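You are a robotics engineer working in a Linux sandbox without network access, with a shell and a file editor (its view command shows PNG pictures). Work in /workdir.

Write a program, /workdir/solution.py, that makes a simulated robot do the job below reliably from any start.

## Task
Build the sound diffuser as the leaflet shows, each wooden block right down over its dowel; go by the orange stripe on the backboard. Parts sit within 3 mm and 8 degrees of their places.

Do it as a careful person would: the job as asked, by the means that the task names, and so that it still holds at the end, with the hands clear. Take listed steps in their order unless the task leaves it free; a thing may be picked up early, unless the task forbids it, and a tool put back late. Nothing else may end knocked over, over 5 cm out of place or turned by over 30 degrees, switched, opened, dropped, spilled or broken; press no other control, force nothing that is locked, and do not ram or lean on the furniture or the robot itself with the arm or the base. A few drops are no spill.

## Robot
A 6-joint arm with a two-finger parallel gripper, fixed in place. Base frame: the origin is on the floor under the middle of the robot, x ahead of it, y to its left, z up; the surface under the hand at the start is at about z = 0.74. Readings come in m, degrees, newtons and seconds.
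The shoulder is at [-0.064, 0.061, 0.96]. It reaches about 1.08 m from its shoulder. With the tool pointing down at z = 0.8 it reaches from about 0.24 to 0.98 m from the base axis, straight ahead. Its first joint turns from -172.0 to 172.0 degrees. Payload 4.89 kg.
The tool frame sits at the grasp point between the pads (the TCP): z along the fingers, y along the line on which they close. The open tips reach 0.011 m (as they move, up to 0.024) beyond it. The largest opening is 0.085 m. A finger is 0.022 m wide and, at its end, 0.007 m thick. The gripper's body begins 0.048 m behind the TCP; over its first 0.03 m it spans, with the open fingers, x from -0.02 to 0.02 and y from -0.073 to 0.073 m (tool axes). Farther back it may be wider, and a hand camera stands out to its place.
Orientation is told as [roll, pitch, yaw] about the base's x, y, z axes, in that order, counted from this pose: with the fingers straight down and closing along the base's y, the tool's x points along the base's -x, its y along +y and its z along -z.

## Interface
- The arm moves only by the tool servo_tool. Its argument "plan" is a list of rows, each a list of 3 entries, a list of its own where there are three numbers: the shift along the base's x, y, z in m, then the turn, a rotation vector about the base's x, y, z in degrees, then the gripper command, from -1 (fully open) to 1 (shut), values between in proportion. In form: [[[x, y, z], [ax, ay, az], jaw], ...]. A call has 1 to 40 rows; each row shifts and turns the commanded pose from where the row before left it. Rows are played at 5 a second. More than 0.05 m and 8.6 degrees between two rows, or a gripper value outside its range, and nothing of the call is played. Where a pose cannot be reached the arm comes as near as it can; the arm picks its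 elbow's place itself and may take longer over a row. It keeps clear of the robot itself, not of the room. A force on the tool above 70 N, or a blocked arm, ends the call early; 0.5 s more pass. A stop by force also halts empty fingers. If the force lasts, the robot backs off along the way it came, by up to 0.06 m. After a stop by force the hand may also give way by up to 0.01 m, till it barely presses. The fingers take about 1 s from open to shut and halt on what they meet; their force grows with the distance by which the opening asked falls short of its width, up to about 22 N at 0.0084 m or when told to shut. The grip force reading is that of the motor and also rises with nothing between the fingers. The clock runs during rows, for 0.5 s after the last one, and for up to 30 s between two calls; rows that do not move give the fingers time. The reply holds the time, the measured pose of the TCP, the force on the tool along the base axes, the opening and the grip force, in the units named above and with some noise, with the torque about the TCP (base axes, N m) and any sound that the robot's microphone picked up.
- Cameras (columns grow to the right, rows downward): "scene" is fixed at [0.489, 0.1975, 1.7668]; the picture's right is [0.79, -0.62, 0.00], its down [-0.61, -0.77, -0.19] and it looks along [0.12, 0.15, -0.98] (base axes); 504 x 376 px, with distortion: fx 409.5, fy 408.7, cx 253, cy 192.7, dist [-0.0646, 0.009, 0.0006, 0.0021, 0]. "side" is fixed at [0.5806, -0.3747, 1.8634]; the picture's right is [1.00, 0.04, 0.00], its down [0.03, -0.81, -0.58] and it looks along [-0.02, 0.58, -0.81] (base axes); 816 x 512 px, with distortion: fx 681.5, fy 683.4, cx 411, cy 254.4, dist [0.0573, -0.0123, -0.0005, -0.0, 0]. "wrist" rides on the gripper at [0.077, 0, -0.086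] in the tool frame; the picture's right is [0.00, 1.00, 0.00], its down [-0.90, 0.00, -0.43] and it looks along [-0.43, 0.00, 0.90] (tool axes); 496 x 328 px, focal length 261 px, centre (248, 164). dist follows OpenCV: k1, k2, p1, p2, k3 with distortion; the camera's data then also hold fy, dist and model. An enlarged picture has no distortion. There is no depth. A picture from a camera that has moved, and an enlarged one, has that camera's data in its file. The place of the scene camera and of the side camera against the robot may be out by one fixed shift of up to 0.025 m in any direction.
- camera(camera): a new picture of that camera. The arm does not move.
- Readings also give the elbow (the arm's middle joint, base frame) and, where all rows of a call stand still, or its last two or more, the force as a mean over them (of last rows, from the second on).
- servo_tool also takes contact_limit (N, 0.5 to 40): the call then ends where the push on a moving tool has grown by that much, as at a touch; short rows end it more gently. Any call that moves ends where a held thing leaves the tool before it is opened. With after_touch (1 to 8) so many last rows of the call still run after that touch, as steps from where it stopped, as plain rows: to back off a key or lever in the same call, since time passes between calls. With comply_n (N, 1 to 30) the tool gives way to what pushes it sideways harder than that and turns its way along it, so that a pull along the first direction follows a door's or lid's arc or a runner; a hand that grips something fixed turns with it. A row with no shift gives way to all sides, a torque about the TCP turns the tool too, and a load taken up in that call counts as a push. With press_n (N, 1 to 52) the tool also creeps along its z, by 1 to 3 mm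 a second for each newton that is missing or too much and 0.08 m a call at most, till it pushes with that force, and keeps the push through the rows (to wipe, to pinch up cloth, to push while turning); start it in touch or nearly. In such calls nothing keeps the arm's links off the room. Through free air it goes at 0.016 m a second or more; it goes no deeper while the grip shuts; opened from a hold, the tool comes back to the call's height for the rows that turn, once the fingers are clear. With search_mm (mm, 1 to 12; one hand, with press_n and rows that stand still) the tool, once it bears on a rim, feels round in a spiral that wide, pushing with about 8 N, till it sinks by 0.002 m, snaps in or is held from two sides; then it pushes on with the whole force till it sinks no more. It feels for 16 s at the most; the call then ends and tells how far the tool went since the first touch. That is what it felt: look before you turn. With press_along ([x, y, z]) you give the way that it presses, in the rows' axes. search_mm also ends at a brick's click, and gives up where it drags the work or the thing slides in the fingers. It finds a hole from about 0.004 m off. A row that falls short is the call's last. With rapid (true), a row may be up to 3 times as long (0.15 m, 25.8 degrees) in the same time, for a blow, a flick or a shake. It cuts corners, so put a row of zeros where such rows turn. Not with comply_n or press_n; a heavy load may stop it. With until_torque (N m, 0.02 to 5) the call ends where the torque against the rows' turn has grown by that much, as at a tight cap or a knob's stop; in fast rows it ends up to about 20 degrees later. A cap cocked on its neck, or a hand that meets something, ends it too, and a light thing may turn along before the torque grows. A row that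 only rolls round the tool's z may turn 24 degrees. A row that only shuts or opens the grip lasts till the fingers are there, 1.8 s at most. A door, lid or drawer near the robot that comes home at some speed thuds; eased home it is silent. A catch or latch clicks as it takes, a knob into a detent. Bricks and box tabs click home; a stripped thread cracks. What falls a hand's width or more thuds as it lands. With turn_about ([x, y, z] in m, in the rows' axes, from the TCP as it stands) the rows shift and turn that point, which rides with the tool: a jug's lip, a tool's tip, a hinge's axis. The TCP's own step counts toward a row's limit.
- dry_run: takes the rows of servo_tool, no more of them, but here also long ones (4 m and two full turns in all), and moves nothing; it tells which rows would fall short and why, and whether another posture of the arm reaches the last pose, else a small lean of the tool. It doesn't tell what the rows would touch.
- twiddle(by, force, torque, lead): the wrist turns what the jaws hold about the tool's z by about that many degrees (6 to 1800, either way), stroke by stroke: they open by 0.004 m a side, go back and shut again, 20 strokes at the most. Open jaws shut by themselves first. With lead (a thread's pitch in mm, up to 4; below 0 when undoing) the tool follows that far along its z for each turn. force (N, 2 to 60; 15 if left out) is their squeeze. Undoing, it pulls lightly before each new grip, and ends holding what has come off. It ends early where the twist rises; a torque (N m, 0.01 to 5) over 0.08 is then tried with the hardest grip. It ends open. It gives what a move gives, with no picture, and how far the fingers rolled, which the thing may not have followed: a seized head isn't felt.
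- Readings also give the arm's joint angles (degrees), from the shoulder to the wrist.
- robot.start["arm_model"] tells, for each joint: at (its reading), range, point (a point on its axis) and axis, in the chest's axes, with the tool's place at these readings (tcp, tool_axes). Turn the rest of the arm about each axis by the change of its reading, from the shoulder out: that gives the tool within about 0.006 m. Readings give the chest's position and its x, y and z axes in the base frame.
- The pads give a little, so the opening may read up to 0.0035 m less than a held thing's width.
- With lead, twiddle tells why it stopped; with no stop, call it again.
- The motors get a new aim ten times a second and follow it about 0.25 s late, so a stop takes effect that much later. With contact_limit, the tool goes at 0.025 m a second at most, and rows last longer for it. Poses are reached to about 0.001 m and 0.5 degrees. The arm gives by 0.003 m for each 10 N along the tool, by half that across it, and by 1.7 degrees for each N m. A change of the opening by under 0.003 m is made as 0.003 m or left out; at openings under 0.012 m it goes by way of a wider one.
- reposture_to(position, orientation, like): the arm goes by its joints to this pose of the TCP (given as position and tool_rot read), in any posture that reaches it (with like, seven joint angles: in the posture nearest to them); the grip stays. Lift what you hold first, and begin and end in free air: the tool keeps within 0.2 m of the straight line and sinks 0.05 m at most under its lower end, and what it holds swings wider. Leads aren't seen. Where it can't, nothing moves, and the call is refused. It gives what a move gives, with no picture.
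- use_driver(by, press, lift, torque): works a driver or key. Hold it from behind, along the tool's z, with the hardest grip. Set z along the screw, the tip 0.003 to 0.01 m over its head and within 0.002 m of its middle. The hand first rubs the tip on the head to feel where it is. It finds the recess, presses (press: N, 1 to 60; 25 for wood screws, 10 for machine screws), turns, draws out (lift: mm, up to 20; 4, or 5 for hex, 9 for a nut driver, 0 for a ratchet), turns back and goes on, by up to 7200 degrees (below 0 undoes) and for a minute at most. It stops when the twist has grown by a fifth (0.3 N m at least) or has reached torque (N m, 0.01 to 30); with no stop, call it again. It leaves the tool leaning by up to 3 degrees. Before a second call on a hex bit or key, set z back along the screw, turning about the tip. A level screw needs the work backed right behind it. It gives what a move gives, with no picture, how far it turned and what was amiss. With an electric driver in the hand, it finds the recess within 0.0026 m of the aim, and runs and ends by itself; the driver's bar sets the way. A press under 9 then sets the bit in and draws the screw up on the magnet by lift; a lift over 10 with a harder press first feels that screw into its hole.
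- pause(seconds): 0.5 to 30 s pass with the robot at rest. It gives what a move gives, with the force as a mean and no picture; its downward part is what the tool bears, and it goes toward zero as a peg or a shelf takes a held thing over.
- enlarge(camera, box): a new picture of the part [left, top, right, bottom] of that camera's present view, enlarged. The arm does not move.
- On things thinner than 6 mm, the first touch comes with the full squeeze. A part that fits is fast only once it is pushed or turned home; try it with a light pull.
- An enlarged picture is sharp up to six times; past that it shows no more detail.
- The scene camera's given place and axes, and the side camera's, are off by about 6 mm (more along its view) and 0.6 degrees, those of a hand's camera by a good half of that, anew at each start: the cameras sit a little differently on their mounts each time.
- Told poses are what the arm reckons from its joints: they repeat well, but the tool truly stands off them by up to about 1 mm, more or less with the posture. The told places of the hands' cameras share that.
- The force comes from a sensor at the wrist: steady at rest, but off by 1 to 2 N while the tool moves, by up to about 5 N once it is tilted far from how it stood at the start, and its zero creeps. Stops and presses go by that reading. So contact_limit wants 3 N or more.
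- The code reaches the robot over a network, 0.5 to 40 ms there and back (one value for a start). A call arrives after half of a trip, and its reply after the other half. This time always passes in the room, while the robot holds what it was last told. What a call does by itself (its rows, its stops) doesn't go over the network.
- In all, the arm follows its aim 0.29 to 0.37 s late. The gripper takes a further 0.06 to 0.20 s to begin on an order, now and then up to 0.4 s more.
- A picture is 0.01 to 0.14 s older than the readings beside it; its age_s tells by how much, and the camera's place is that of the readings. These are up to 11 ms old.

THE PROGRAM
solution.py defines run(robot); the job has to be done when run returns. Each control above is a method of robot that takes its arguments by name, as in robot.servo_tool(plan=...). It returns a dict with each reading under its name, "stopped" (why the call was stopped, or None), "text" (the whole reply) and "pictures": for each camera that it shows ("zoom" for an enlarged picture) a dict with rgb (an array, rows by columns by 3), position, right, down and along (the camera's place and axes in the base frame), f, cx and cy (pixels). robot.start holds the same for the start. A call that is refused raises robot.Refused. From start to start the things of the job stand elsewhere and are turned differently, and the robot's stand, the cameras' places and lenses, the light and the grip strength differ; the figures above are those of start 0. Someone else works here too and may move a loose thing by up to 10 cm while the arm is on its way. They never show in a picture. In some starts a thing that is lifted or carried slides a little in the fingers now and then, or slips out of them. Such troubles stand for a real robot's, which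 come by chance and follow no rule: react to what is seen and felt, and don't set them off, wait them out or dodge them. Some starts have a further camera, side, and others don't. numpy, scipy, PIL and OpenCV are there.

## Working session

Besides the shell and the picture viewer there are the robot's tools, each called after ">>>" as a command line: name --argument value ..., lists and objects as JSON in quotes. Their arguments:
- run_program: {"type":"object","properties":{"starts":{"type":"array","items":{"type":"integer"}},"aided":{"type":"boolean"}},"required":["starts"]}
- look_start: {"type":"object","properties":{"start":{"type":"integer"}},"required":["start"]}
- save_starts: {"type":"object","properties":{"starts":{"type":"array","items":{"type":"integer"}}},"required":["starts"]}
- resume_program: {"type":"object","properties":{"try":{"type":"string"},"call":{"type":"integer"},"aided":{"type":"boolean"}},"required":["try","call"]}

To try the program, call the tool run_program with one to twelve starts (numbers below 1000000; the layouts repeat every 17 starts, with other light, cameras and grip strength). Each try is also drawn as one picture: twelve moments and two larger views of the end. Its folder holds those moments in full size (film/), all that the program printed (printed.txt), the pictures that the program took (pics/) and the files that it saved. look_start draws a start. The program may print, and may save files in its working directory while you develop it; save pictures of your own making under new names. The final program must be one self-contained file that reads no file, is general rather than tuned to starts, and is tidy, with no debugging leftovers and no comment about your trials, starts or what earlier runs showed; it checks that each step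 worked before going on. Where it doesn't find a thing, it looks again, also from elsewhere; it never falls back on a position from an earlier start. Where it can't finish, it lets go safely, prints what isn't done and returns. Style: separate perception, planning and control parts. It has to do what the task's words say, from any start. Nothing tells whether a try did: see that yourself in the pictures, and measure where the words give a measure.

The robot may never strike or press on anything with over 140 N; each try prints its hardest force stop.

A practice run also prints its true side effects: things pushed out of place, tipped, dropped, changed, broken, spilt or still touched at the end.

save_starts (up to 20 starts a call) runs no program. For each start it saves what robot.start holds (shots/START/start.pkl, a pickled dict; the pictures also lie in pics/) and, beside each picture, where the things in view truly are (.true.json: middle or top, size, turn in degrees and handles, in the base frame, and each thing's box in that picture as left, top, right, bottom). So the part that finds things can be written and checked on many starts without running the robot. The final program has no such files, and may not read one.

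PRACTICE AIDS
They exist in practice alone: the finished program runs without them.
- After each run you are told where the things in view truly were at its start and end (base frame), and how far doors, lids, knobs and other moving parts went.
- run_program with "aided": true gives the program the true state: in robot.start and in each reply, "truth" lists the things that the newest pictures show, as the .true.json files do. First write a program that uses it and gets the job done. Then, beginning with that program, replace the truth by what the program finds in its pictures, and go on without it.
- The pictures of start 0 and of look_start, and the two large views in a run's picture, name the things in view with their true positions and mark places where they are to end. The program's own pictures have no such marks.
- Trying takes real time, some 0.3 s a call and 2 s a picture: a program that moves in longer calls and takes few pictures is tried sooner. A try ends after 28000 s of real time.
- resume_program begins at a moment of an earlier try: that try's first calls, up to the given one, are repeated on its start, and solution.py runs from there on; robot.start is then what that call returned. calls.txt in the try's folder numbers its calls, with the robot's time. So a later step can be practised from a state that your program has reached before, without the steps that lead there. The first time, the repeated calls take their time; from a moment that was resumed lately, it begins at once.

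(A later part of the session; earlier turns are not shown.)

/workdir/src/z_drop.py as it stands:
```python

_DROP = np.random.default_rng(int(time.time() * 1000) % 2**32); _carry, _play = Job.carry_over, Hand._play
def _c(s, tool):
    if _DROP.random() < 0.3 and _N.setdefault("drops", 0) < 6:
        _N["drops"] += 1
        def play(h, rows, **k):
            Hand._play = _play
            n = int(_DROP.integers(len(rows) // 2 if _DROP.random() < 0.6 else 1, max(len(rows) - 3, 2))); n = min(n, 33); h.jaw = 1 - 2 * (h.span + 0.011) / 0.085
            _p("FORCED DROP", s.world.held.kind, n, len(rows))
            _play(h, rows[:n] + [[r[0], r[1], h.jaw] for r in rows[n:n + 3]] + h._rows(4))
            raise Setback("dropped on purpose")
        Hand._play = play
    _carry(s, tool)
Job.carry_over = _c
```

```bash
cd /workdir && ls && wc -l src/* && cat build.sh
```

```text
__pycache__
base.py
build.sh
cal.pkl
data.py
ed.py
lib.py
mont.py
pics
resume.sh
runs
shots
solution.py
src
start0
summ.py
t1.py
t10.py
t11.py
t12.py
t13.py
t2.py
t3.py
t4.py
t5.py
t6.py
t7.py
t8.py
t9.py
t_24.py
t_casts.py
t_g17.py
t_one.py
t_resurvey.py
t_spot2.py
t_stock.py
t_util.py
v
   317 src/a_geometry.py
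   359 src/b_vision.py
   142 src/c_find.py
    72 src/d_leaflet.py
   226 src/e_blocks.py
   188 src/f_eyes.py
   526 src/g_planning.py
    88 src/h_control.py
   389 src/i_job.py
    80 src/z_debug.py
    14 src/z_drop.py
  2401 total
#!/bin/bash
# ./build.sh [dbg|drop]
cd /workdir; cat src/[a-y]_*.py > lib.py
case "$1" in
 dbg) cat lib.py src/z_debug.py > solution.py;;
 drop) cat lib.py src/z_debug.py src/z_drop.py > solution.py;;
 *) grep -v 'DEBUG(' lib.py > solution.py;;
esac
python3 -m py_compile solution.py
```

```bash
cd /workdir && cat src/g_planning.py
```

```text
# ======================================================================================
# Planning: the arm's reach and its ways
# ======================================================================================

HEADROOM = 0.018  # over the tallest block, while the hand travels
MOST_LEAN = 53.0  # of the tool


class Kinematics:
    """The arm's wrist for given tool poses, in the posture that it starts in."""

    def __init__(self, start):
        model, chest = start["arm_model"], np.array(start["chest position"])
        points, axes = np.array(model["point"]) + chest, np.array(model["axis"])
        tcp = np.array(model["tcp"]) + chest
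        self.shoulder = np.r_[points[0, :2], points[1, 2]]
        self.flange = (tcp - points[5]) @ axes[6]
        hub = tcp - self.flange * axes[6]
        self.offset = (hub - self.shoulder) @ axes[1]
        self.wrist = np.linalg.norm(hub - points[5])
        self.span = sum(np.linalg.norm(np.cross(points[a] - points[b], axes[1])) for a, b in ((3, 1), (4, 3)))
        self.most_roll = model["range"][6][1] - 8.0

    def _wrists(self, poses):
        """Where the last two axes meet, the first joint's angle, and the two axes before the last."""
        hub = poses[:, :3, 3] - self.flange * poses[:, :3, 2]
        x, y = (hub - self.shoulder)[:, :2].T
        swing = np.arctan2(y, x) - np.arcsin(np.clip(self.offset / np.hypot(x, y), -1, 1))
        across = np.stack([-np.sin(swing), np.cos(swing), 0 * swing], 1)
        return hub, np.degrees(swing), across, unit(np.cross(poses[:, :3, 2], across))

    def joints(self, poses):
        """The first and the last joint's angle, and how much further the arm could stretch."""
        hub, swing, across, forward = self._wrists(poses)
        stretch = np.linalg.norm(hub - self.wrist * forward - self.offset * across - self.shoulder, axis=1)
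        x, z = poses[:, :3, 0], poses[:, :3, 2]
        roll = np.degrees(np.arctan2((np.cross(x, forward) * z).sum(1), -(x * forward).sum(1)))
        return swing, roll, self.span - stretch

    def reaches(self, poses):
        _, roll, spare = self.joints(poses)
        return bool((spare > 0.012).all() and (spare < 0.55).all() and (np.abs(roll) < self.most_roll).all())

    def wrist_boxes(self, poses):
        """Poses and half sizes of the housings behind the gripper."""
        hub, _, across, forward = self._wrists(poses)
        near, far = np.repeat(np.eye(4)[None, None], 2, 0).repeat(len(poses), 1)
        near[:, :3, :3] = np.stack([forward, np.cross(poses[:, :3, 2], forward), poses[:, :3, 2]], 2)
        near[:, :3, 3] = hub
        far[:, :3, :3] = np.stack([forward, across, np.cross(forward, across)], 2)
        far[:, :3, 3] = hub - self.wrist * forward - 0.06 * across
        halves = np.repeat([[0.055, 0.055, 0.07], [0.055, 0.125, 0.055]], len(poses), 0)
        return np.concatenate([near, far]), halves

    def between(self, start, goal, count):
        """Poses on the way to a goal, on which the last joint stays within its range."""
        ends = []
        for pose, swing, roll, _ in zip((start, goal), *self.joints(np.array([start, goal]))):
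            lean = unit(np.cross(-UP, pose[:3, 2])) * angle_between(-UP, pose[:3, 2])
            yaw = heading(-turn(-lean) @ pose[:3, 0])
            ends.append(np.r_[pose[:3, 3], lean, swing - roll + wrap(yaw - swing + roll)])
        return [make_pose(row[:3], turn(row[3:6]) @ tool_axes(row[6]))
                for row in np.linspace(*ends, count + 1)[1:]]


def swept(poses, boxes):
    """Poses and half sizes of boxes that ride with each of the poses."""
    own = np.array([box.pose for box in boxes])
    return (poses[:, None] @ own).reshape(-1, 4, 4), np.tile([box.half for box in boxes], (len(poses), 1))


class Navigator:
    """Plans where the hand may be and how it gets there."""

    def __init__(self, kinematics, world):
        self.kinematics, self.world = kinematics, world

    @property
    def ceiling(self):
        if self.world.board is None:
            return TABLE_Z + 0.2
        tops = [block.box.corners()[:, 2].max() for block in self.world.loose]
        return max(tops + [self.world.board[2, 3] + max(HEIGHT.values())]) + HEADROOM

    def raised(self, pose, held=None, way=UP):
        """The pose taken up along a way till the hand and its block are over everything."""
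        boxes = hand_boxes(SIDE)[:2] + hand_boxes(FULL_OPENING)[4:] + ([held.box] if held else [])
        poses, halves = swept(pose[None], boxes)
        lowest = (poses[:, 2, 3] - (np.abs(poses[:, 2, :3]) * halves).sum(1)).min()
        return shifted(pose, way * max(0.0, self.ceiling - lowest) / way[2])

    def column(self, pose, held=None, way=UP):
        """Poses from one up to the height of travel."""
        rise = self.raised(pose, held, way)[:3, 3] - pose[:3, 3]
        return np.array([shifted(pose, rise * share ** 1.5) for share in np.linspace(0, 1, 8)])

    def room(self, poses, opening, obstacles):
        """The least gap between hand or wrist and the obstacles."""
        hand = gaps(*swept(poses, hand_boxes(opening)), obstacles).min()
        return min(hand, gaps(*self.kinematics.wrist_boxes(poses[[0, -1]]), obstacles).min() - 0.005)

    def is_free(self, pose):
        """Whether the arm can be at a pose at the height of travel."""
        leaflet, held = self.world.leaflet, self.world.held
        if not self.kinematics.reaches(pose[None]):
            return False
        boxes = hand_boxes(held.span) + [held.box] if held else hand_boxes(FULL_OPENING)
        return leaflet is None or min(gaps(*swept(pose[None], boxes), [leaflet]).min(),
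                                      gaps(*self.kinematics.wrist_boxes(pose[None]), [leaflet]).min()) > 0.008

    def route(self, start, goal):
        """Waypoints between two poses at the height of travel, drawn in where they must be."""
        waypoints = []
        for pose in self.kinematics.between(start, goal, 14)[:-1]:
            pose = self.raised(pose, self.world.held)
            inward = unit((self.kinematics.shoulder - pose[:3, 3]) * [1, 1, 0])
            choices = (shifted(pose, inward * pull) for pull in np.arange(0.0, 0.2, 0.01))
            waypoints.append(next(filter(self.is_free, choices), pose))
        return waypoints + [goal]

    def lowered(self, waypoints):
        """Waypoints at the height of travel, let down as far as leaves the headroom all round."""
        boxes, obstacles = hand_boxes(self.world.held.span) + [self.world.held.box], self.world.obstacles()

        def roomy(pose):
            return min(gaps(*swept(pose[None], boxes), obstacles).min(),
                       gaps(*self.kinematics.wrist_boxes(pose[None]), obstacles).min()) > HEADROOM

        sinks = [max(itertools.takewhile(lambda sink: roomy(shifted(pose, -UP * sink)), np.arange(0.0, 0.13, 0.006)),
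                     default=0.0) for pose in waypoints]
        return [shifted(pose, -UP * min(sinks[max(k - 2, 0):k + 3])) for k, pose in enumerate(waypoints)]

    def azimuth(self, point):
        return heading(point - self.kinematics.shoulder)

    def view(self, point, reach, yaw, pitch=0.0, roll=0.0):
        """A pose from which the camera has a point in sight; it leans outward if it must."""
        tangent = level_direction(self.azimuth(point) - 90)
        for lean in (0, 5, 10, 15, 20, 30, 40, -10, -20):
            axes = turn(tangent * lean) @ tool_axes(yaw, pitch, roll)
            pose = make_pose(point - axes @ (CAMERA_PLACE + CAMERA_SIGHT * reach), axes)
            pose = self.raised(pose, self.world.held)
            if self.is_free(pose):
                return pose
        return None

    def views(self, wishes):
        return [pose for pose in (self.view(*wish) for wish in wishes) if pose is not None]

    def calibration_views(self):
        """The backboard from all round, from near and far, and at both sides of the picture."""
        point = self.world.board[:3, 3]
        ahead = self.azimuth(point)
        return self.views(
            (point + level_direction(ahead + yaw + 90) * aside, reach, ahead + yaw, pitch, roll)
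            for aside, reach, yaw, pitch, roll in (
                (0.0, 0.29, -85, 10, 0), (0.0, 0.22, -40, 5, 0), (0.0, 0.28, 0, -15, -15),
                (-0.19, 0.34, 0, 10, 0), (0.19, 0.34, 0, 10, 0), (0.0, 0.28, 0, 28, 18),
                (0.0, 0.22, 45, 5, 0), (0.0, 0.29, 90, 10, 0), (-0.17, 0.31, 90, 10, 0)))

    def board_views(self):
        """From straight above each quarter of the backboard."""
        board = self.world.board
        corners = [(-0.045, -0.045, 0.03), (-0.045, 0.045, 0.03), (0.045, 0.045, 0.03), (0.045, -0.045, 0.03)]
        return self.views((point, 0.31, self.azimuth(board[:3, 3]), 12) for point in carry(board, corners))

    def end_views(self, block):
        """Slanting views of either end of a block that lies on its side."""
        along = heading(block.pose[:3, 2])
        return self.views((block.centre, 0.28, along + end + yaw, pitch, roll)
                          for yaw, pitch, roll in ((0, -25, 0), (90, 10, 35), (-90, 10, -35)) for end in (0, 180))

    def close_views(self, point):
        return self.views((point, 0.3, self.azimuth(point) + yaw, pitch)
                          for yaw, pitch in ((-70, 0), (0, 20), (0, -10), (70, 0)))

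    def survey_views(self, wide):
        """Rows of views along the mat; wide ones take in more of the table."""
        mat = self.world.mat
        along = mat.pose[:3, np.argmax(mat.half)]
        ahead = np.cross(UP, along)
        ahead *= np.sign(ahead @ (mat.pose[:3, 3] - self.kinematics.shoulder))
        length = max(mat.half.max(), 0.3) + (0.08 if wide else -0.04)
        stops = np.linspace(-length, length, 6 if wide else 5)
        rows = ((0.10, -25), (-0.08, 25), (-0.26, 0)) if wide else ((0.05, 0), (-0.12, 0))
        return self.views((mat.pose[:3, 3] + along * stop + ahead * depth, 0.37, heading(ahead) + yaw, 8)
                          for k, (depth, yaw) in enumerate(rows) for stop in stops[::(-1) ** k])

    def leaflet_views(self):
        """Looks beyond the backboard and then to either side of that."""
        point = self.world.board[:3, 3]
        ahead = self.azimuth(point)
        return self.views((point + level_direction(ahead + side) * 0.24 + UP * 0.04, reach, ahead + side, pitch)
                          for reach, pitch in ((0.36, -25), (0.45, -10))
                          for side in (0, 30, -30, 60, -60, 95, -95))

    def search_views(self):
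        """Overlooks all the table in front of the robot."""
        foot = np.r_[self.kinematics.shoulder[:2], TABLE_Z]
        return self.views((foot + level_direction(azimuth) * radius, 0.5, azimuth)
                          for radius in (0.7, 0.45) for azimuth in (0, 30, 60, -30, -60))


# ======================================================================================
# Planning: grasps and placements
# ======================================================================================

WIDE_PLAY, TIGHT_PLAY = 0.018, 0.008  # by which the open fingers are wider than their block
PAD_LENGTH = 0.017  # of the pads, on the block
MOST_SEATING_PITCH = 41.5
STAND_COST, LAY_COST = 30.0, 60.0  # of putting a block down again, against seating it


@dataclass
class Grasp:
    block: Block
    held: Block  # the same block in the tool frame
    tool: np.ndarray
    cost: float
    opening: float = FULL_OPENING
    cell: tuple = None  # where a seated block is taken off again

    @property
    def way(self):
        """The steepest way up on which the pads stay beside the block."""
        closing = self.tool[:3, 1]
        return unit(UP - closing * closing[2])


@dataclass
class Placement:
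    block: Block  # where it is to be
    cell: tuple  # None where it is only put down
    cost: float

    def tool(self, held):
        return self.block.pose @ inverse(held.pose)


def hold(x, z, pitch):
    """A block's pose in the tool frame, where the pads lie at x and z of its side."""
    axes = tool_axes(0.0, pitch)
    return inverse(make_pose(np.array([x, 0.0, z]) + axes[:, 2] * (PAD_LENGTH / 2 - tip_reach(SIDE)), axes))


def is_firm(held):
    """Whether the middle of the pads is on a held block."""
    pads = carry(inverse(held.pose), UP * (tip_reach(held.span) - PAD_LENGTH / 2))
    return bool((np.abs(pads) < held.box.half + 0.001).all())


def is_seen_end_on(pose):
    """Whether the camera sees too little of a held block's sides to tell its pitch well."""
    return np.linalg.norm(np.cross(pose[:3, 2], CAMERA_PLACE - pose[:3, 3])) < SIDE / 2 + 0.01


def good_holds(kind):
    """Holds at a block's end, or amid a lying one, with what they cost."""
    top = HEIGHT[kind] / 2
    for pitch in np.arange(-172.5, 180.1, 7.5):
        if 70 < abs(pitch) < 110:
            spots = [(0.009 * np.sign(pitch), 0.0, 0.0)]
        else:
            end = 1 if abs(pitch) < 90 else -1
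            spots = [(aside, end * (top - depth), 150 * abs(aside) + cost)
                     for aside in (0.0, -0.004, 0.004) for depth, cost in ((0.009, 0), (0.007, 0.5), (0.012, 0.7))]
        for x, z, cost in spots:
            pose = hold(x, z, pitch)
            yield pose, cost + 0.12 * abs(pitch) + 2.0 * is_seen_end_on(pose)


def slanting_holds(kind):
    """Holds that serve a block both lying and standing."""
    return [(hold(0.0, HEIGHT[kind] / 2 - 0.009, pitch), 0.0) for pitch in (-45.0, 45.0)]


def makeshift_holds(kind):
    """Holds all along the rim of a block's side, for one that is hard to get at."""
    top = HEIGHT[kind] / 2
    for inset, cost in ((0.008, 0.0), (0.004, 2.0), (0.001, 5.0)):
        xs, zs = (np.linspace(inset - half, half - inset, int(half / 0.007) + 1) for half in (SIDE / 2, top))
        rim = {(x, z) for x in xs for z in zs if x in (xs[0], xs[-1]) or z in (zs[0], zs[-1])}
        for (x, z), pitch in itertools.product(sorted(rim), np.arange(-165.0, 180.1, 15.0)):
            yield hold(x, z, pitch), cost + 50 * np.hypot(x, z)


def end_holds(kind):
    """Holds across a block's two ends, for one that is wedged between dowels."""
    if HEIGHT[kind] + TIGHT_PLAY < FULL_OPENING:
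        for depth, pitch, roll in itertools.product((0.009, 0.013, 0.017), np.arange(45.0, 135.0, 7.5), (-90, 90)):
            centre = UP * (tip_reach(HEIGHT[kind]) - PAD_LENGTH / 2 + depth)
            yield make_pose(centre, turn([0, pitch, 0]) @ turn([roll, 0, 0])), 300 * depth


def shortfall(room, wanted):
    """Millimetres by which there is less room than wanted."""
    return max(0.0, wanted - room) * 1000


def nearest_first(blocks, targets, limit):
    """Those of the blocks that are within a limit of one of the targets."""
    def gap(block):
        return min((distance(block.pose, target.pose) for target in targets), default=np.inf)

    return sorted((block for block in blocks if gap(block) < limit), key=gap)


def cheapest(choices):
    return min((choice for choice in choices if np.isfinite(choice.cost)), key=lambda c: c.cost, default=None)


class Planner:
    """Chooses which block to take, how, and where it goes."""

    def __init__(self, navigator, world):
        self.navigator, self.world = navigator, world
        self.kinematics = navigator.kinematics

    def grasps(self, block, holds):
        for held, cost in holds(block.kind):
            for quarter in range(4):
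                tool = block.pose @ make_pose(axes=turn(UP * 90.0 * quarter)) @ inverse(held)
                lean = angle_between(tool[:3, 2], -UP)
                if lean < MOST_LEAN:
                    yield Grasp(block, Block(block.kind, held), tool, cost + 0.02 * lean)

    def taking_cost(self, grasp, obstacles):
        """What taking the block costs beyond the hold; settles the grasp's opening."""
        navigator = self.navigator
        approach, lift = navigator.column(grasp.tool, way=grasp.way), navigator.column(grasp.tool, grasp.held)
        if not self.kinematics.reaches(np.concatenate([approach, lift])):
            return np.inf
        closed = navigator.room(lift, grasp.held.span, obstacles)
        resting = np.minimum(gaps(*swept(lift[:1], [grasp.held.box]), obstacles), 0.0)
        if closed < 0.0008 or (gaps(*swept(lift[1:], [grasp.held.box]), obstacles) < resting - 0.002).any():
            return np.inf
        best = np.inf
        for extra, play in enumerate((WIDE_PLAY, TIGHT_PLAY)):
            opening = min(grasp.held.span + play, FULL_OPENING)
            room = min(closed, navigator.room(approach, opening, obstacles))
            own = navigator.room(approach, opening, [grasp.block.box])
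            cost = 1.2 * extra + 0.5 * shortfall(room, 0.006) + 2 * shortfall(room, 0.0025)
            if room > 0.0008 and own > 0.002 and cost < best:
                best, grasp.opening = cost, opening
        return best

    def leaving_cost(self, block, held, obstacles, wanted):
        """What it costs to leave a held block at a pose."""
        tool = block.pose @ inverse(held.pose)
        if angle_between(tool[:3, 2], -UP) > MOST_LEAN:
            return np.inf
        column = self.navigator.column(tool, held)
        if not self.kinematics.reaches(column):
            return np.inf
        room = min(self.navigator.room(column, held.span + TIGHT_PLAY, obstacles),
                   self.navigator.room(column[:1], held.span, obstacles))
        if room < 0.0008:
            return np.inf
        _, roll, spare = self.kinematics.joints(column)
        return shortfall(room, wanted) + 0.05 * shortfall(spare.min(), 0.04) + 0.002 * abs(roll[0])

    def cell_is_clear(self, cell):
        seat = self.world.seat(cell)
        shaft = Box(shifted(seat.pose, UP * 0.06), seat.box.half + UP * 0.06)
        return not self.world.loose or gaps(shaft.pose[None], shaft.half[None],
                                            [block.box for block in self.world.loose]).min() > 0.0005

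    def seating(self, held, cells):
        """The best of the cells for a held block, and which way round, or None."""
        if angle_between(held.pose[:3, 2], -UP) > MOST_SEATING_PITCH or not is_firm(held):
            return None
        choices = []
        for cell in filter(self.cell_is_clear, cells):
            seat, obstacles = self.world.seat(cell), self.world.obstacles(but=cell)
            for quarter in range(4):
                block = Block(held.kind, seat.pose @ make_pose(axes=turn(UP * 90.0 * quarter)))
                camera = carry(block.pose @ inverse(held.pose), CAMERA_PLACE)
                outside = np.linalg.norm((camera - self.world.board[:3, 3])[:2])
                choices.append(Placement(block, cell, self.leaving_cost(block, held, obstacles, 0.004) + 2 * outside))
        return cheapest(choices)

    def has_room_for(self, kind):
        """Whether a well-held block of a kind could be seated at all."""
        helds = (Block(kind, hold(0.0, HEIGHT[kind] / 2 - 0.007, pitch)) for pitch in (0, 15, -15, 30, -30))
        return any(self.seating(held, self.world.open_cells(kind)) for held in helds)

    def free_spots(self, near, radius):
        """Roomy places on the mat, the best first."""
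        mat = self.world.mat
        ticks = [np.arange(-half + radius, half - radius, 0.012) for half in mat.half[:2] - 0.008]
        spots = carry(mat.pose, [(x, y, mat.half[2]) for x in ticks[0] for y in ticks[1]])
        room = np.full(len(spots), 0.05 + radius)
        for box in self.world.screens():
            outside = np.abs(carry(inverse(box.pose), spots + UP * 0.012)) - box.half
            room = np.minimum(room, np.linalg.norm(np.maximum(outside, 0), axis=1))
        far = np.maximum(np.linalg.norm((spots - self.kinematics.shoulder)[:, :2], axis=1) - 0.75, 0)
        worth = np.where(room > radius + 0.004, room - 0.2 * far - 0.03 * np.linalg.norm(spots - near, axis=1), -1)
        chosen = []
        while len(chosen) < 10 and worth.max() > -1:
            chosen.append(spots[np.argmax(worth)])
            worth[np.linalg.norm(spots - chosen[-1], axis=1) < 0.03] = -1
        return chosen

    def standing_up_cost(self, block, obstacles):
        """What it costs to take a lying block so that it can be stood up."""
        grasps = self.grasps(block, slanting_holds)
        return min([self.taking_cost(grasp, obstacles) for grasp in grasps] + [STAND_COST])

    def resting_place(self, held, near, axes, height, cost):
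        """The best place on the mat for a held block that is turned by axes, or None."""
        obstacles, choices = self.world.obstacles(), []
        for rank, spot in enumerate(self.free_spots(near, np.hypot(*(np.abs(axes) @ held.box.half)[:2]))):
            for yaw in range(0, 360, 30):
                pose = make_pose(spot + UP * height, turn(UP * (self.navigator.azimuth(spot) + yaw)) @ axes)
                block = Block(held.kind, pose)
                extra = self.leaving_cost(block, held, obstacles, 0.005) + 0.3 * rank
                if np.isfinite(extra) and abs(block.tilt - 90) < 1:
                    extra += self.standing_up_cost(block, obstacles)
                choices.append(Placement(block, None, cost + extra))
            if min(choice.cost for choice in choices) < cost + 0.3 * rank + 1:
                break
        return cheapest(choices)

    def setting_down(self, held, near):
        """A place on the mat for a held block: standing if it can, else lying. Or None."""
        for roll, cost in ((0.0, STAND_COST), (90.0, LAY_COST), (-90.0, LAY_COST)):
            axes = turn([0.0, roll, 0.0])
            if angle_between((axes @ held.pose[:3, :3].T)[:, 2], -UP) < MOST_LEAN:
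                place = self.resting_place(held, near, axes, np.abs(axes[2]) @ held.box.half, cost)
                if place:
                    return place
        return None

    def letting_go(self, held, near):
        """A place on the mat for a block as it hangs in the upright hand, or None."""
        lowest = max(held.box.corners()[:, 2].max(), tip_reach(held.span) + 0.002)
        return self.resting_place(held, near, FINGERS_DOWN @ held.pose[:3, :3], lowest - held.centre[2], LAY_COST)

    def placement(self, held, due, near):
        """Where a held block goes: onto a dowel if its kind is due and it can, else on the mat."""
        cells = self.world.open_cells(held.kind) if held.kind == due else []
        return self.seating(held, cells) or self.setting_down(held, near)

    def best_grasp(self, blocks, due):
        """The cheapest grasp on one of the blocks with which it can also be put somewhere."""
        best, least, placements = None, np.inf, {}
        for grasp in sorted((grasp for block in blocks for grasp in self.grasps(block, good_holds)), key=lambda g: g.cost):
            if grasp.cost >= least:
                break
            cost = grasp.cost + self.taking_cost(grasp, self.world.obstacles(but=grasp.block))
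            if cost >= least:
                continue
            key = (id(grasp.block), grasp.held.pose.tobytes())
            if key not in placements:
                placements[key] = self.without(grasp.block).placement(grasp.held, due, grasp.block.centre)
            if placements[key] and cost + placements[key].cost < least:
                best, least = grasp, cost + placements[key].cost
        DEBUG("plan", best, least)
        return best

    def makeshift_grasp(self, block, due):
        """Any grasp that gets a block out of a tight place, or None."""
        obstacles, later = self.world.obstacles(but=block), self.without(block)
        grasps = [*self.grasps(block, makeshift_holds), *self.grasps(block, end_holds)]
        for grasp in grasps:
            grasp.cost += self.taking_cost(grasp, obstacles)
        possible = sorted((grasp for grasp in grasps if np.isfinite(grasp.cost)), key=lambda grasp: grasp.cost)
        DEBUG("makeshift", block.kind, len(grasps), [round(grasp.cost, 1) for grasp in possible[:5]], len(possible))
        return next((grasp for grasp in possible[:20] if later.placement(grasp.held, due, block.centre)
                     or later.letting_go(grasp.held, block.centre)), None)

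    def without(self, block):
        """A planner for the world in which a block has been taken up."""
        world = copy.copy(self.world)
        world.loose = [other for other in world.loose if other is not block]
        return Planner(Navigator(self.kinematics, world), world)

    def first_grasp(self, blocks, due):
        """A good grasp on one of the blocks, else a makeshift one, or None."""
        if not blocks:
            return None
        makeshifts = (self.makeshift_grasp(block, due) for block in blocks)
        return self.best_grasp(blocks, due) or next(filter(None, makeshifts), None)

    def clearing_grasp(self, strays):
        """On a seated block without which one of the strays can be taken, or None."""
        cells = {self.world.seat(cell): cell for cell in self.world.seated}
        for seat in nearest_first(cells, strays, 0.09):
            world = copy.copy(self.world)
            world.seated = {cell: kind for cell, kind in world.seated.items() if cell != cells[seat]}
            world.loose = world.loose + [seat]
            planner = Planner(Navigator(self.kinematics, world), world)
            grasp = planner.without(seat).first_grasp(strays, None) and planner.best_grasp([seat], None)
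            if grasp:
                grasp.cell = cells[seat]
                return grasp
        return None

    def next_grasp(self, due):
        """On a block that lies on the backboard, else on one that is due, else on one in its way."""
        world = self.world
        strays = [block for block in world.loose if world.is_over_board(block.centre)]
        targets = wanted = [block for block in world.loose if block.kind == due]
        if wanted and not self.has_room_for(due):
            targets, wanted = [world.seat(cell) for cell in world.open_cells(due)], []
        in_the_way = nearest_first([block for block in world.loose if block.kind != due], targets, 0.12)
        return (self.first_grasp(strays, due) or self.clearing_grasp(strays) or self.first_grasp(wanted, due)
                or next(filter(None, (self.first_grasp([block], due) for block in in_the_way)), None))

    def descent(self, placement):
        """Offsets from the seat to pass through, from over the neighbours down to the dowel.

        Beside a neighbour that has none opposite, the block keeps a little away from it.
        """
        world, (column, row) = self.world, placement.cell
        sides = {step: HEIGHT[world.seated[column + step[0], row + step[1]]]
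                 for step in itertools.product((-1, 0, 1), repeat=2)
                 if (column + step[0], row + step[1]) in world.seated}
        offsets = []
        for level in sorted(set(sides.values()), reverse=True):
            push = sum((np.array(step) for step, top in sides.items() if top >= level and 0 in step), np.zeros(2))
            offsets += [np.r_[-0.0008 * push, level + above] for above in (0.006, -0.003)]
        offsets.append(UP * (DOWEL_HEIGHT + 0.005))
        return [world.board[:3, :3] @ offset for offset in offsets]
```

```bash
cd /workdir && cat src/i_job.py
```

```text
# ======================================================================================
# The job
# ======================================================================================

MOST_ROUNDS = 120  # of taking a block, putting it somewhere, or looking again
MOST_ATTEMPTS = 16  # at one kind without seating any
MOST_SEATINGS, MOST_SETTINGS_DOWN = 3, 5  # begun with one hold on a block
RETRY_OFFSETS = 0.001 * np.array([(0, 0), (0, 0), (0.8, 0), (-0.8, 0), (0, 0.8), (0, -0.8)])


class Job:
    def __init__(self, robot):
        self.world = World()
        self.hand = Hand(robot)
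        self.eyes = Eyes(robot, self.hand, self.world)
        self.navigator = Navigator(Kinematics(robot.start), self.world)
        self.planner = Planner(self.navigator, self.world)
        self.due = None  # the kind that is being seated
        self.searched = set()  # kinds that have been searched for with all care
        self.attempts = dict.fromkeys(KINDS, 0)  # since a block of the kind was last seated
        self.deliveries = 0  # begun with the block that is held

    # ---- getting about ----

    def rise(self, low=False):
        """Goes straight up, slowly at first: to the height of travel, or only till a held block is free."""
        hand = self.hand
        top = self.navigator.raised(hand.pose, self.world.held)
        top = self.navigator.lowered([top])[0] if low else top
        height = top[2, 3] - hand.height
        if height > 0.002:
            slow = [shifted(hand.pose, UP * z) for z in (0.004, 0.01, 0.018, 0.03, 0.045) if z < height]
            hand.move(slow + [top], step=0.02)

    def travel(self, goal):
        self.rise()
        if not is_near(self.hand.pose, goal, 0.002, 1.0):
            self.hand.move(self.navigator.route(self.hand.pose, goal))

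    def carry_over(self, tool):
        """Takes the held block to above a pose of the tool, no higher than it has to go."""
        navigator, held = self.navigator, self.world.held
        start = navigator.raised(self.hand.pose, held)
        self.hand.move(navigator.lowered([start] + navigator.route(start, navigator.raised(tool, held))))

    def pictures_from(self, views, box=None):
        for view in views:
            self.travel(view)
            yield self.eyes.picture(box)

    # ---- looking ----

    def board_guesses(self):
        """From the room's cameras first, then from the wrist's all over the table."""
        for camera in self.eyes.room_cameras:
            yield self.eyes.guess_board(self.eyes.room_picture(camera))
        for picture in self.pictures_from(self.navigator.search_views()):
            yield self.eyes.guess_board(picture)

    def find_board(self):
        world = self.world
        for guess in self.board_guesses():
            if guess is None:
                continue
            for _ in range(2):
                point = guess[:3, 3]
                views = self.navigator.views([(point, 0.42, self.navigator.azimuth(point), 10)])
                guess = next((self.eyes.guess_board(picture, 0.42) for picture in self.pictures_from(views)), None)
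                if guess is None:
                    break
                world.board = guess
                pictures = self.pictures_from(self.navigator.calibration_views(), world.slab().grown(0.02))
                if self.eyes.calibrate(list(pictures)):
                    return True
            world.board = None
        return False

    def read_plan(self):
        """Reads the leaflet till two readings agree, the second from close in front of it."""
        for picture in self.pictures_from(self.navigator.leaflet_views()):
            first = read_leaflet(picture)
            if first is None:
                continue
            self.world.leaflet = Box.between(SHEET_LOW, SHEET_HIGH).moved(first.pose).grown(0.015)
            views = self.navigator.views([(first.pose[:3, 3], 0.33, heading(first.pose[:3, 1]), -25)])
            panel = Box(first.pose, np.array([0.085, 0.085, 0.0]))
            second = next(map(read_leaflet, self.pictures_from(views, panel)), None)
            DEBUG("leaflet", first, second)
            if second and second.plan == first.plan:
                self.world.plan = second.plan
                self.world.leaflet = Box.between(SHEET_LOW, SHEET_HIGH).moved(second.pose)
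                return True
        return False

    def survey(self):
        """Looks the table over for the backboard and all blocks, more widely if any is missing."""
        world, navigator = self.world, self.navigator
        if world.mat is None:
            point = world.board[:3, 3]
            views = navigator.views((point, 0.48, navigator.azimuth(point) + yaw, 10) for yaw in (-25, 35))
            world.mat = find_mat(list(self.pictures_from(views)), world)
        pictures = []
        for wide in (False, True):
            pictures += self.pictures_from(navigator.survey_views(wide))
            nearest = sorted(pictures, key=lambda picture: np.linalg.norm(picture.position - world.board[:3, 3]))
            if not self.eyes.update_board(nearest[:6], spread=0.2):
                continue
            self.eyes.take_stock(pictures)
            world.mat = find_mat(pictures, world)
            DEBUG("survey", pictures)
            if not any(world.missing(kind) for kind in KINDS if kind not in self.searched):
                break
        for block in world.loose:
            self.look_for_hole(block)

    def search(self, kind):
        """Surveys the table, then looks closely wherever something was like a missing block of a kind."""
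        world, visited = self.world, []
        self.survey()
        self.searched.add(kind)
        for _, suspect in sorted(world.suspects, key=lambda item: -item[0]):
            near_mat = gaps(suspect.pose[None], suspect.box.half[None], [world.mat])[0] < 0.15
            new = not nearest_first([suspect], visited, 0.05) and not world.is_behind_leaflet(suspect.centre)
            if suspect.kind == kind and world.missing(kind) and near_mat and new and len(visited) < 8:
                visited.append(suspect)
                views = self.navigator.close_views(suspect.centre)
                self.eyes.find_missing(list(self.pictures_from(views, suspect.box.grown(0.04))))
        for block in world.loose:
            self.look_for_hole(block)

    def look_for_hole(self, block):
        if block.tilt > 45 and not block.hole_known:
            for picture in self.pictures_from(self.navigator.end_views(block), block.box.grown(0.015)):
                self.eyes.find_hole(block, [picture])
                if block.hole_known:
                    return

    def inspect(self):
        """Checks all seated blocks from above. Tells whether they are as believed."""
        pictures = list(self.pictures_from(self.navigator.board_views(), self.world.slab().grown(0.05)))
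        if not self.eyes.update_board(pictures, spread=0.2):
            raise Setback("the backboard isn't where it was")
        return self.eyes.check_seated(list(self.world.seated), pictures)

    # ---- handling a block ----

    def fetch(self, grasp):
        """Takes a block up, looking at it on the way down to it."""
        hand, world, block = self.hand, self.world, grasp.block
        self.travel(self.navigator.raised(grasp.tool, way=grasp.way))
        hand.set_opening(grasp.opening)
        if not self.eyes.all_in_place(self.eyes.picture()):
            raise Setback("a block isn't where it was")
        tips = carry(grasp.tool, UP * tip_reach(grasp.opening))
        over = block.box.corners()[:, 2].max() - tips[2] + 0.016
        if hand.height - grasp.tool[2, 3] > over + 0.003:
            if not hand.feel([shifted(grasp.tool, grasp.way * over)], limit=8, step=0.005):
                raise Setback("the hand met something on its way down")
        believed = block.pose
        if not self.eyes.update_block(block):
            raise Setback("the block isn't where it was")
        tool = block.pose @ inverse(believed) @ grasp.tool
        if not is_near(tool, grasp.tool, 0.003, 4.0):
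            return
        if not hand.feel([shifted(tool, grasp.way * (over - 0.006)), tool], limit=7, step=0.003):
            raise Setback("the fingers met something")
        if not hand.grip(grasp.held.span):
            hand.set_opening(grasp.opening)
            raise Setback("the fingers didn't close on the block")
        world.loose.remove(block)
        world.held = Block(block.kind, inverse(hand.pose) @ tool @ grasp.held.pose)
        self.deliveries = 0

    def measure_held(self):
        if not self.hand.grips_block:
            raise Setback("the block has left the fingers")
        if not self.eyes.update_held():
            raise Setback("the block doesn't show in the fingers")

    def held_block(self):
        return self.world.held.moved(self.hand.pose)

    def let_go(self):
        self.hand.set_opening(self.hand.span + TIGHT_PLAY)
        self.world.held = None

    def deliver(self, due):
        """Takes the held block to its dowel, or to where it can be taken better."""
        self.rise(low=True)
        self.measure_held()
        held, here = self.world.held, self.hand.pose[:3, 3]
        placement = self.planner.placement(held, due, here) or self.planner.letting_go(held, here)
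        if placement is None:
            raise Setback("there is no place for the block")
        self.carry_over(placement.tool(held))
        picture = self.eyes.picture()
        if not self.eyes.all_in_place(picture):
            raise Setback("a block isn't where it was")
        if placement.cell is None:
            self.set_down(placement)
        else:
            self.seat(placement, picture)

    def set_down(self, placement):
        hand, world = self.hand, self.world
        self.measure_held()
        tool = placement.tool(world.held)
        if not np.isfinite(self.planner.leaving_cost(placement.block, world.held, world.obstacles(), 0.0)):
            return
        hand.move([shifted(tool, UP * max(hand.height - tool[2, 3], 0.012))], step=0.01)
        if hand.feel([shifted(tool, UP * 0.008)], limit=8, step=0.005):
            hand.feel([shifted(tool, -UP * 0.002)], limit=4, step=0.001)
        self.measure_held()
        height = self.held_block().centre[2] - placement.block.centre[2]
        if height > 0.018:
            raise Setback("the block met something on its way down")
        world.loose.append(self.held_block())
        self.let_go()
        self.rise()
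        if height > 0.006:
            raise Setback("the block came to rest too soon")

    def abandon(self):
        """Lowers the held block onto whatever is below it and lets go."""
        hand = self.hand
        hand.feel([shifted(hand.pose, UP * (self.world.table_z - hand.height))], limit=4)
        self.let_go()

    def line_up(self, placement, offset):
        """Brings the held block to an offset from its seat. Tells whether the hand has room there."""
        hand, world = self.hand, self.world
        on_board = inverse(world.board) @ placement.block.pose
        for _ in range(4):
            self.measure_held()
            if not self.eyes.update_board([self.eyes.picture()], spread=0.02):
                raise Setback("the backboard isn't where it was")
            placement.block = Block(world.held.kind, world.board @ on_board)
            obstacles = world.obstacles(but=placement.cell)
            if not np.isfinite(self.planner.leaving_cost(placement.block, world.held, obstacles, 0.0)):
                return False
            goal = placement.block.moved(make_pose(offset))
            miss = (self.held_block().box.corners() - goal.box.corners())[CORNERS[:, 2] < 0]
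            DEBUG("lineup", miss)
            if np.abs(miss[:, :2]).max() < 0.0005 and np.abs(miss[:, 2]).max() < 0.002:
                break
            hand.move([shifted(placement.tool(world.held), offset)], step=0.01)
        return True

    def height_over(self, placement):
        self.measure_held()
        return self.held_block().foot[2] - placement.block.foot[2]

    def lower_onto_dowel(self, placement, offsets):
        """Lowers the lined-up block, and presses if its hole's rim catches. Tells if it is on."""
        hand = self.hand
        tool = shifted(hand.pose, -offsets[0] + UP * (placement.block.foot + offsets[0] - self.held_block().foot)[2])
        if len(offsets) == 1 or hand.feel([shifted(tool, offset) for offset in offsets[1:]], limit=5):
            hand.feel([shifted(tool, -UP * 0.0008)], limit=10)
        height = self.height_over(placement)
        DEBUG("lowered", height)
        if 0.0022 < height < DOWEL_HEIGHT + 0.0003:
            hand.press_down(14)
            height = self.height_over(placement)
            DEBUG("pressed", height)
        return height < DOWEL_HEIGHT / 2

    def seat(self, placement, picture):
        hand, world = self.hand, self.world
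        board = world.board
        if not self.eyes.update_board([picture], spread=0.02):
            raise Setback("the backboard isn't where it was")
        placement.block = placement.block.moved(world.board @ inverse(board))
        self.measure_held()
        for retry in RETRY_OFFSETS:
            offsets = [offset + np.r_[retry, 0.0] for offset in self.planner.descent(placement)]
            over = shifted(placement.tool(world.held), offsets[0])
            if over[2, 3] < hand.height - 0.01:
                if not hand.feel([shifted(over, UP * (hand.height - over[2, 3] - 0.005)), over], 8, 0.005):
                    raise Setback("the block met something on its way down")
            else:
                hand.move([shifted(hand.pose, UP * (over[2, 3] - hand.height))], step=0.006)
            if not self.line_up(placement, offsets[0]):
                return
            if self.lower_onto_dowel(placement, offsets):
                self.let_go()
                world.seated[placement.cell] = placement.block.kind
                self.attempts[placement.block.kind] = 0
                self.rise()
                self.eyes.check_seated([placement.cell], [self.eyes.picture(placement.block.box.grown(0.02))])
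                return
        self.deliver(due=None)
        raise Setback("the block didn't go over its dowel")

    # ---- the whole ----

    def next_grasp(self):
        """For the first of the leaflet's steps at which something can still be done."""
        for kind in KINDS:
            if self.world.open_cells(kind) and self.attempts[kind] < MOST_ATTEMPTS:
                grasp = self.planner.next_grasp(kind)
                if grasp is None and kind not in self.searched:
                    self.search(kind)
                    grasp = self.planner.next_grasp(kind)
                if grasp:
                    self.due = kind
                    self.attempts[kind] += 1
                    return grasp
        return None

    def step(self):
        """Does the next thing. Tells whether anything is left to do."""
        if self.world.held:
            self.deliveries += 1
            if self.deliveries > MOST_SEATINGS + MOST_SETTINGS_DOWN:
                self.abandon()
                raise Setback("the block couldn't be taken anywhere")
            self.deliver(self.due if self.deliveries <= MOST_SEATINGS else None)
            return True
        self.rise()
        grasp = self.next_grasp()
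        if grasp is None:
            return not self.inspect()
        if grasp.cell:
            grasp.block, self.due = self.world.unseat(grasp.cell), None
        self.fetch(grasp)
        return True

    def recover(self):
        """Backs off upward, opens empty fingers and looks at everything again."""
        hand = self.hand
        if self.world.held and not hand.grips_block:
            self.world.held = None
        self.rise()
        if not self.world.held:
            hand.set_opening(FULL_OPENING)
        self.survey()

    def build(self):
        shaken = True
        for _ in range(MOST_ROUNDS):
            try:
                if shaken:
                    self.recover()
                    shaken = False
                if not self.step():
                    return
            except Setback as setback:
                print(f"Looking again, since {setback}.")
                shaken = True

    def withdraw(self):
        """Puts down what is still held, at the worst on whatever is below, and takes the hand clear."""
        hand, world = self.hand, self.world
        for _ in range(3):
            if world.held and hand.grips_block:
                    self.deliver(due=None)
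        if world.held and hand.grips_block:
            self.abandon()
        world.held = None
        with contextlib.suppress(Setback):
            self.rise()
        hand.set_opening(FULL_OPENING)

    def report(self):
        world = self.world
        if world.board is None:
            print("Not done: the backboard wasn't found.")
        elif not world.plan:
            print("Not done: the leaflet couldn't be read.")
        elif len(world.seated) < len(CELLS):
            left = [f"{len(world.open_cells(kind))} {kind}" for kind in KINDS if world.open_cells(kind)]
            print(f"Not done: these blocks aren't on their dowels: {', '.join(left)}.")
        else:
            print("Done: all blocks are down on their dowels as the leaflet shows.")


def run(robot):
    job = Job(robot)
    try:
        if job.find_board() and job.read_plan():
            job.build()
    except Exception as trouble:  # whatever it is, the hand has to let go and get clear
        print(f"Stopping: {trouble!r}.")
        DEBUG("crash", __import__("traceback").format_exc())
    job.withdraw()
    job.report()
```

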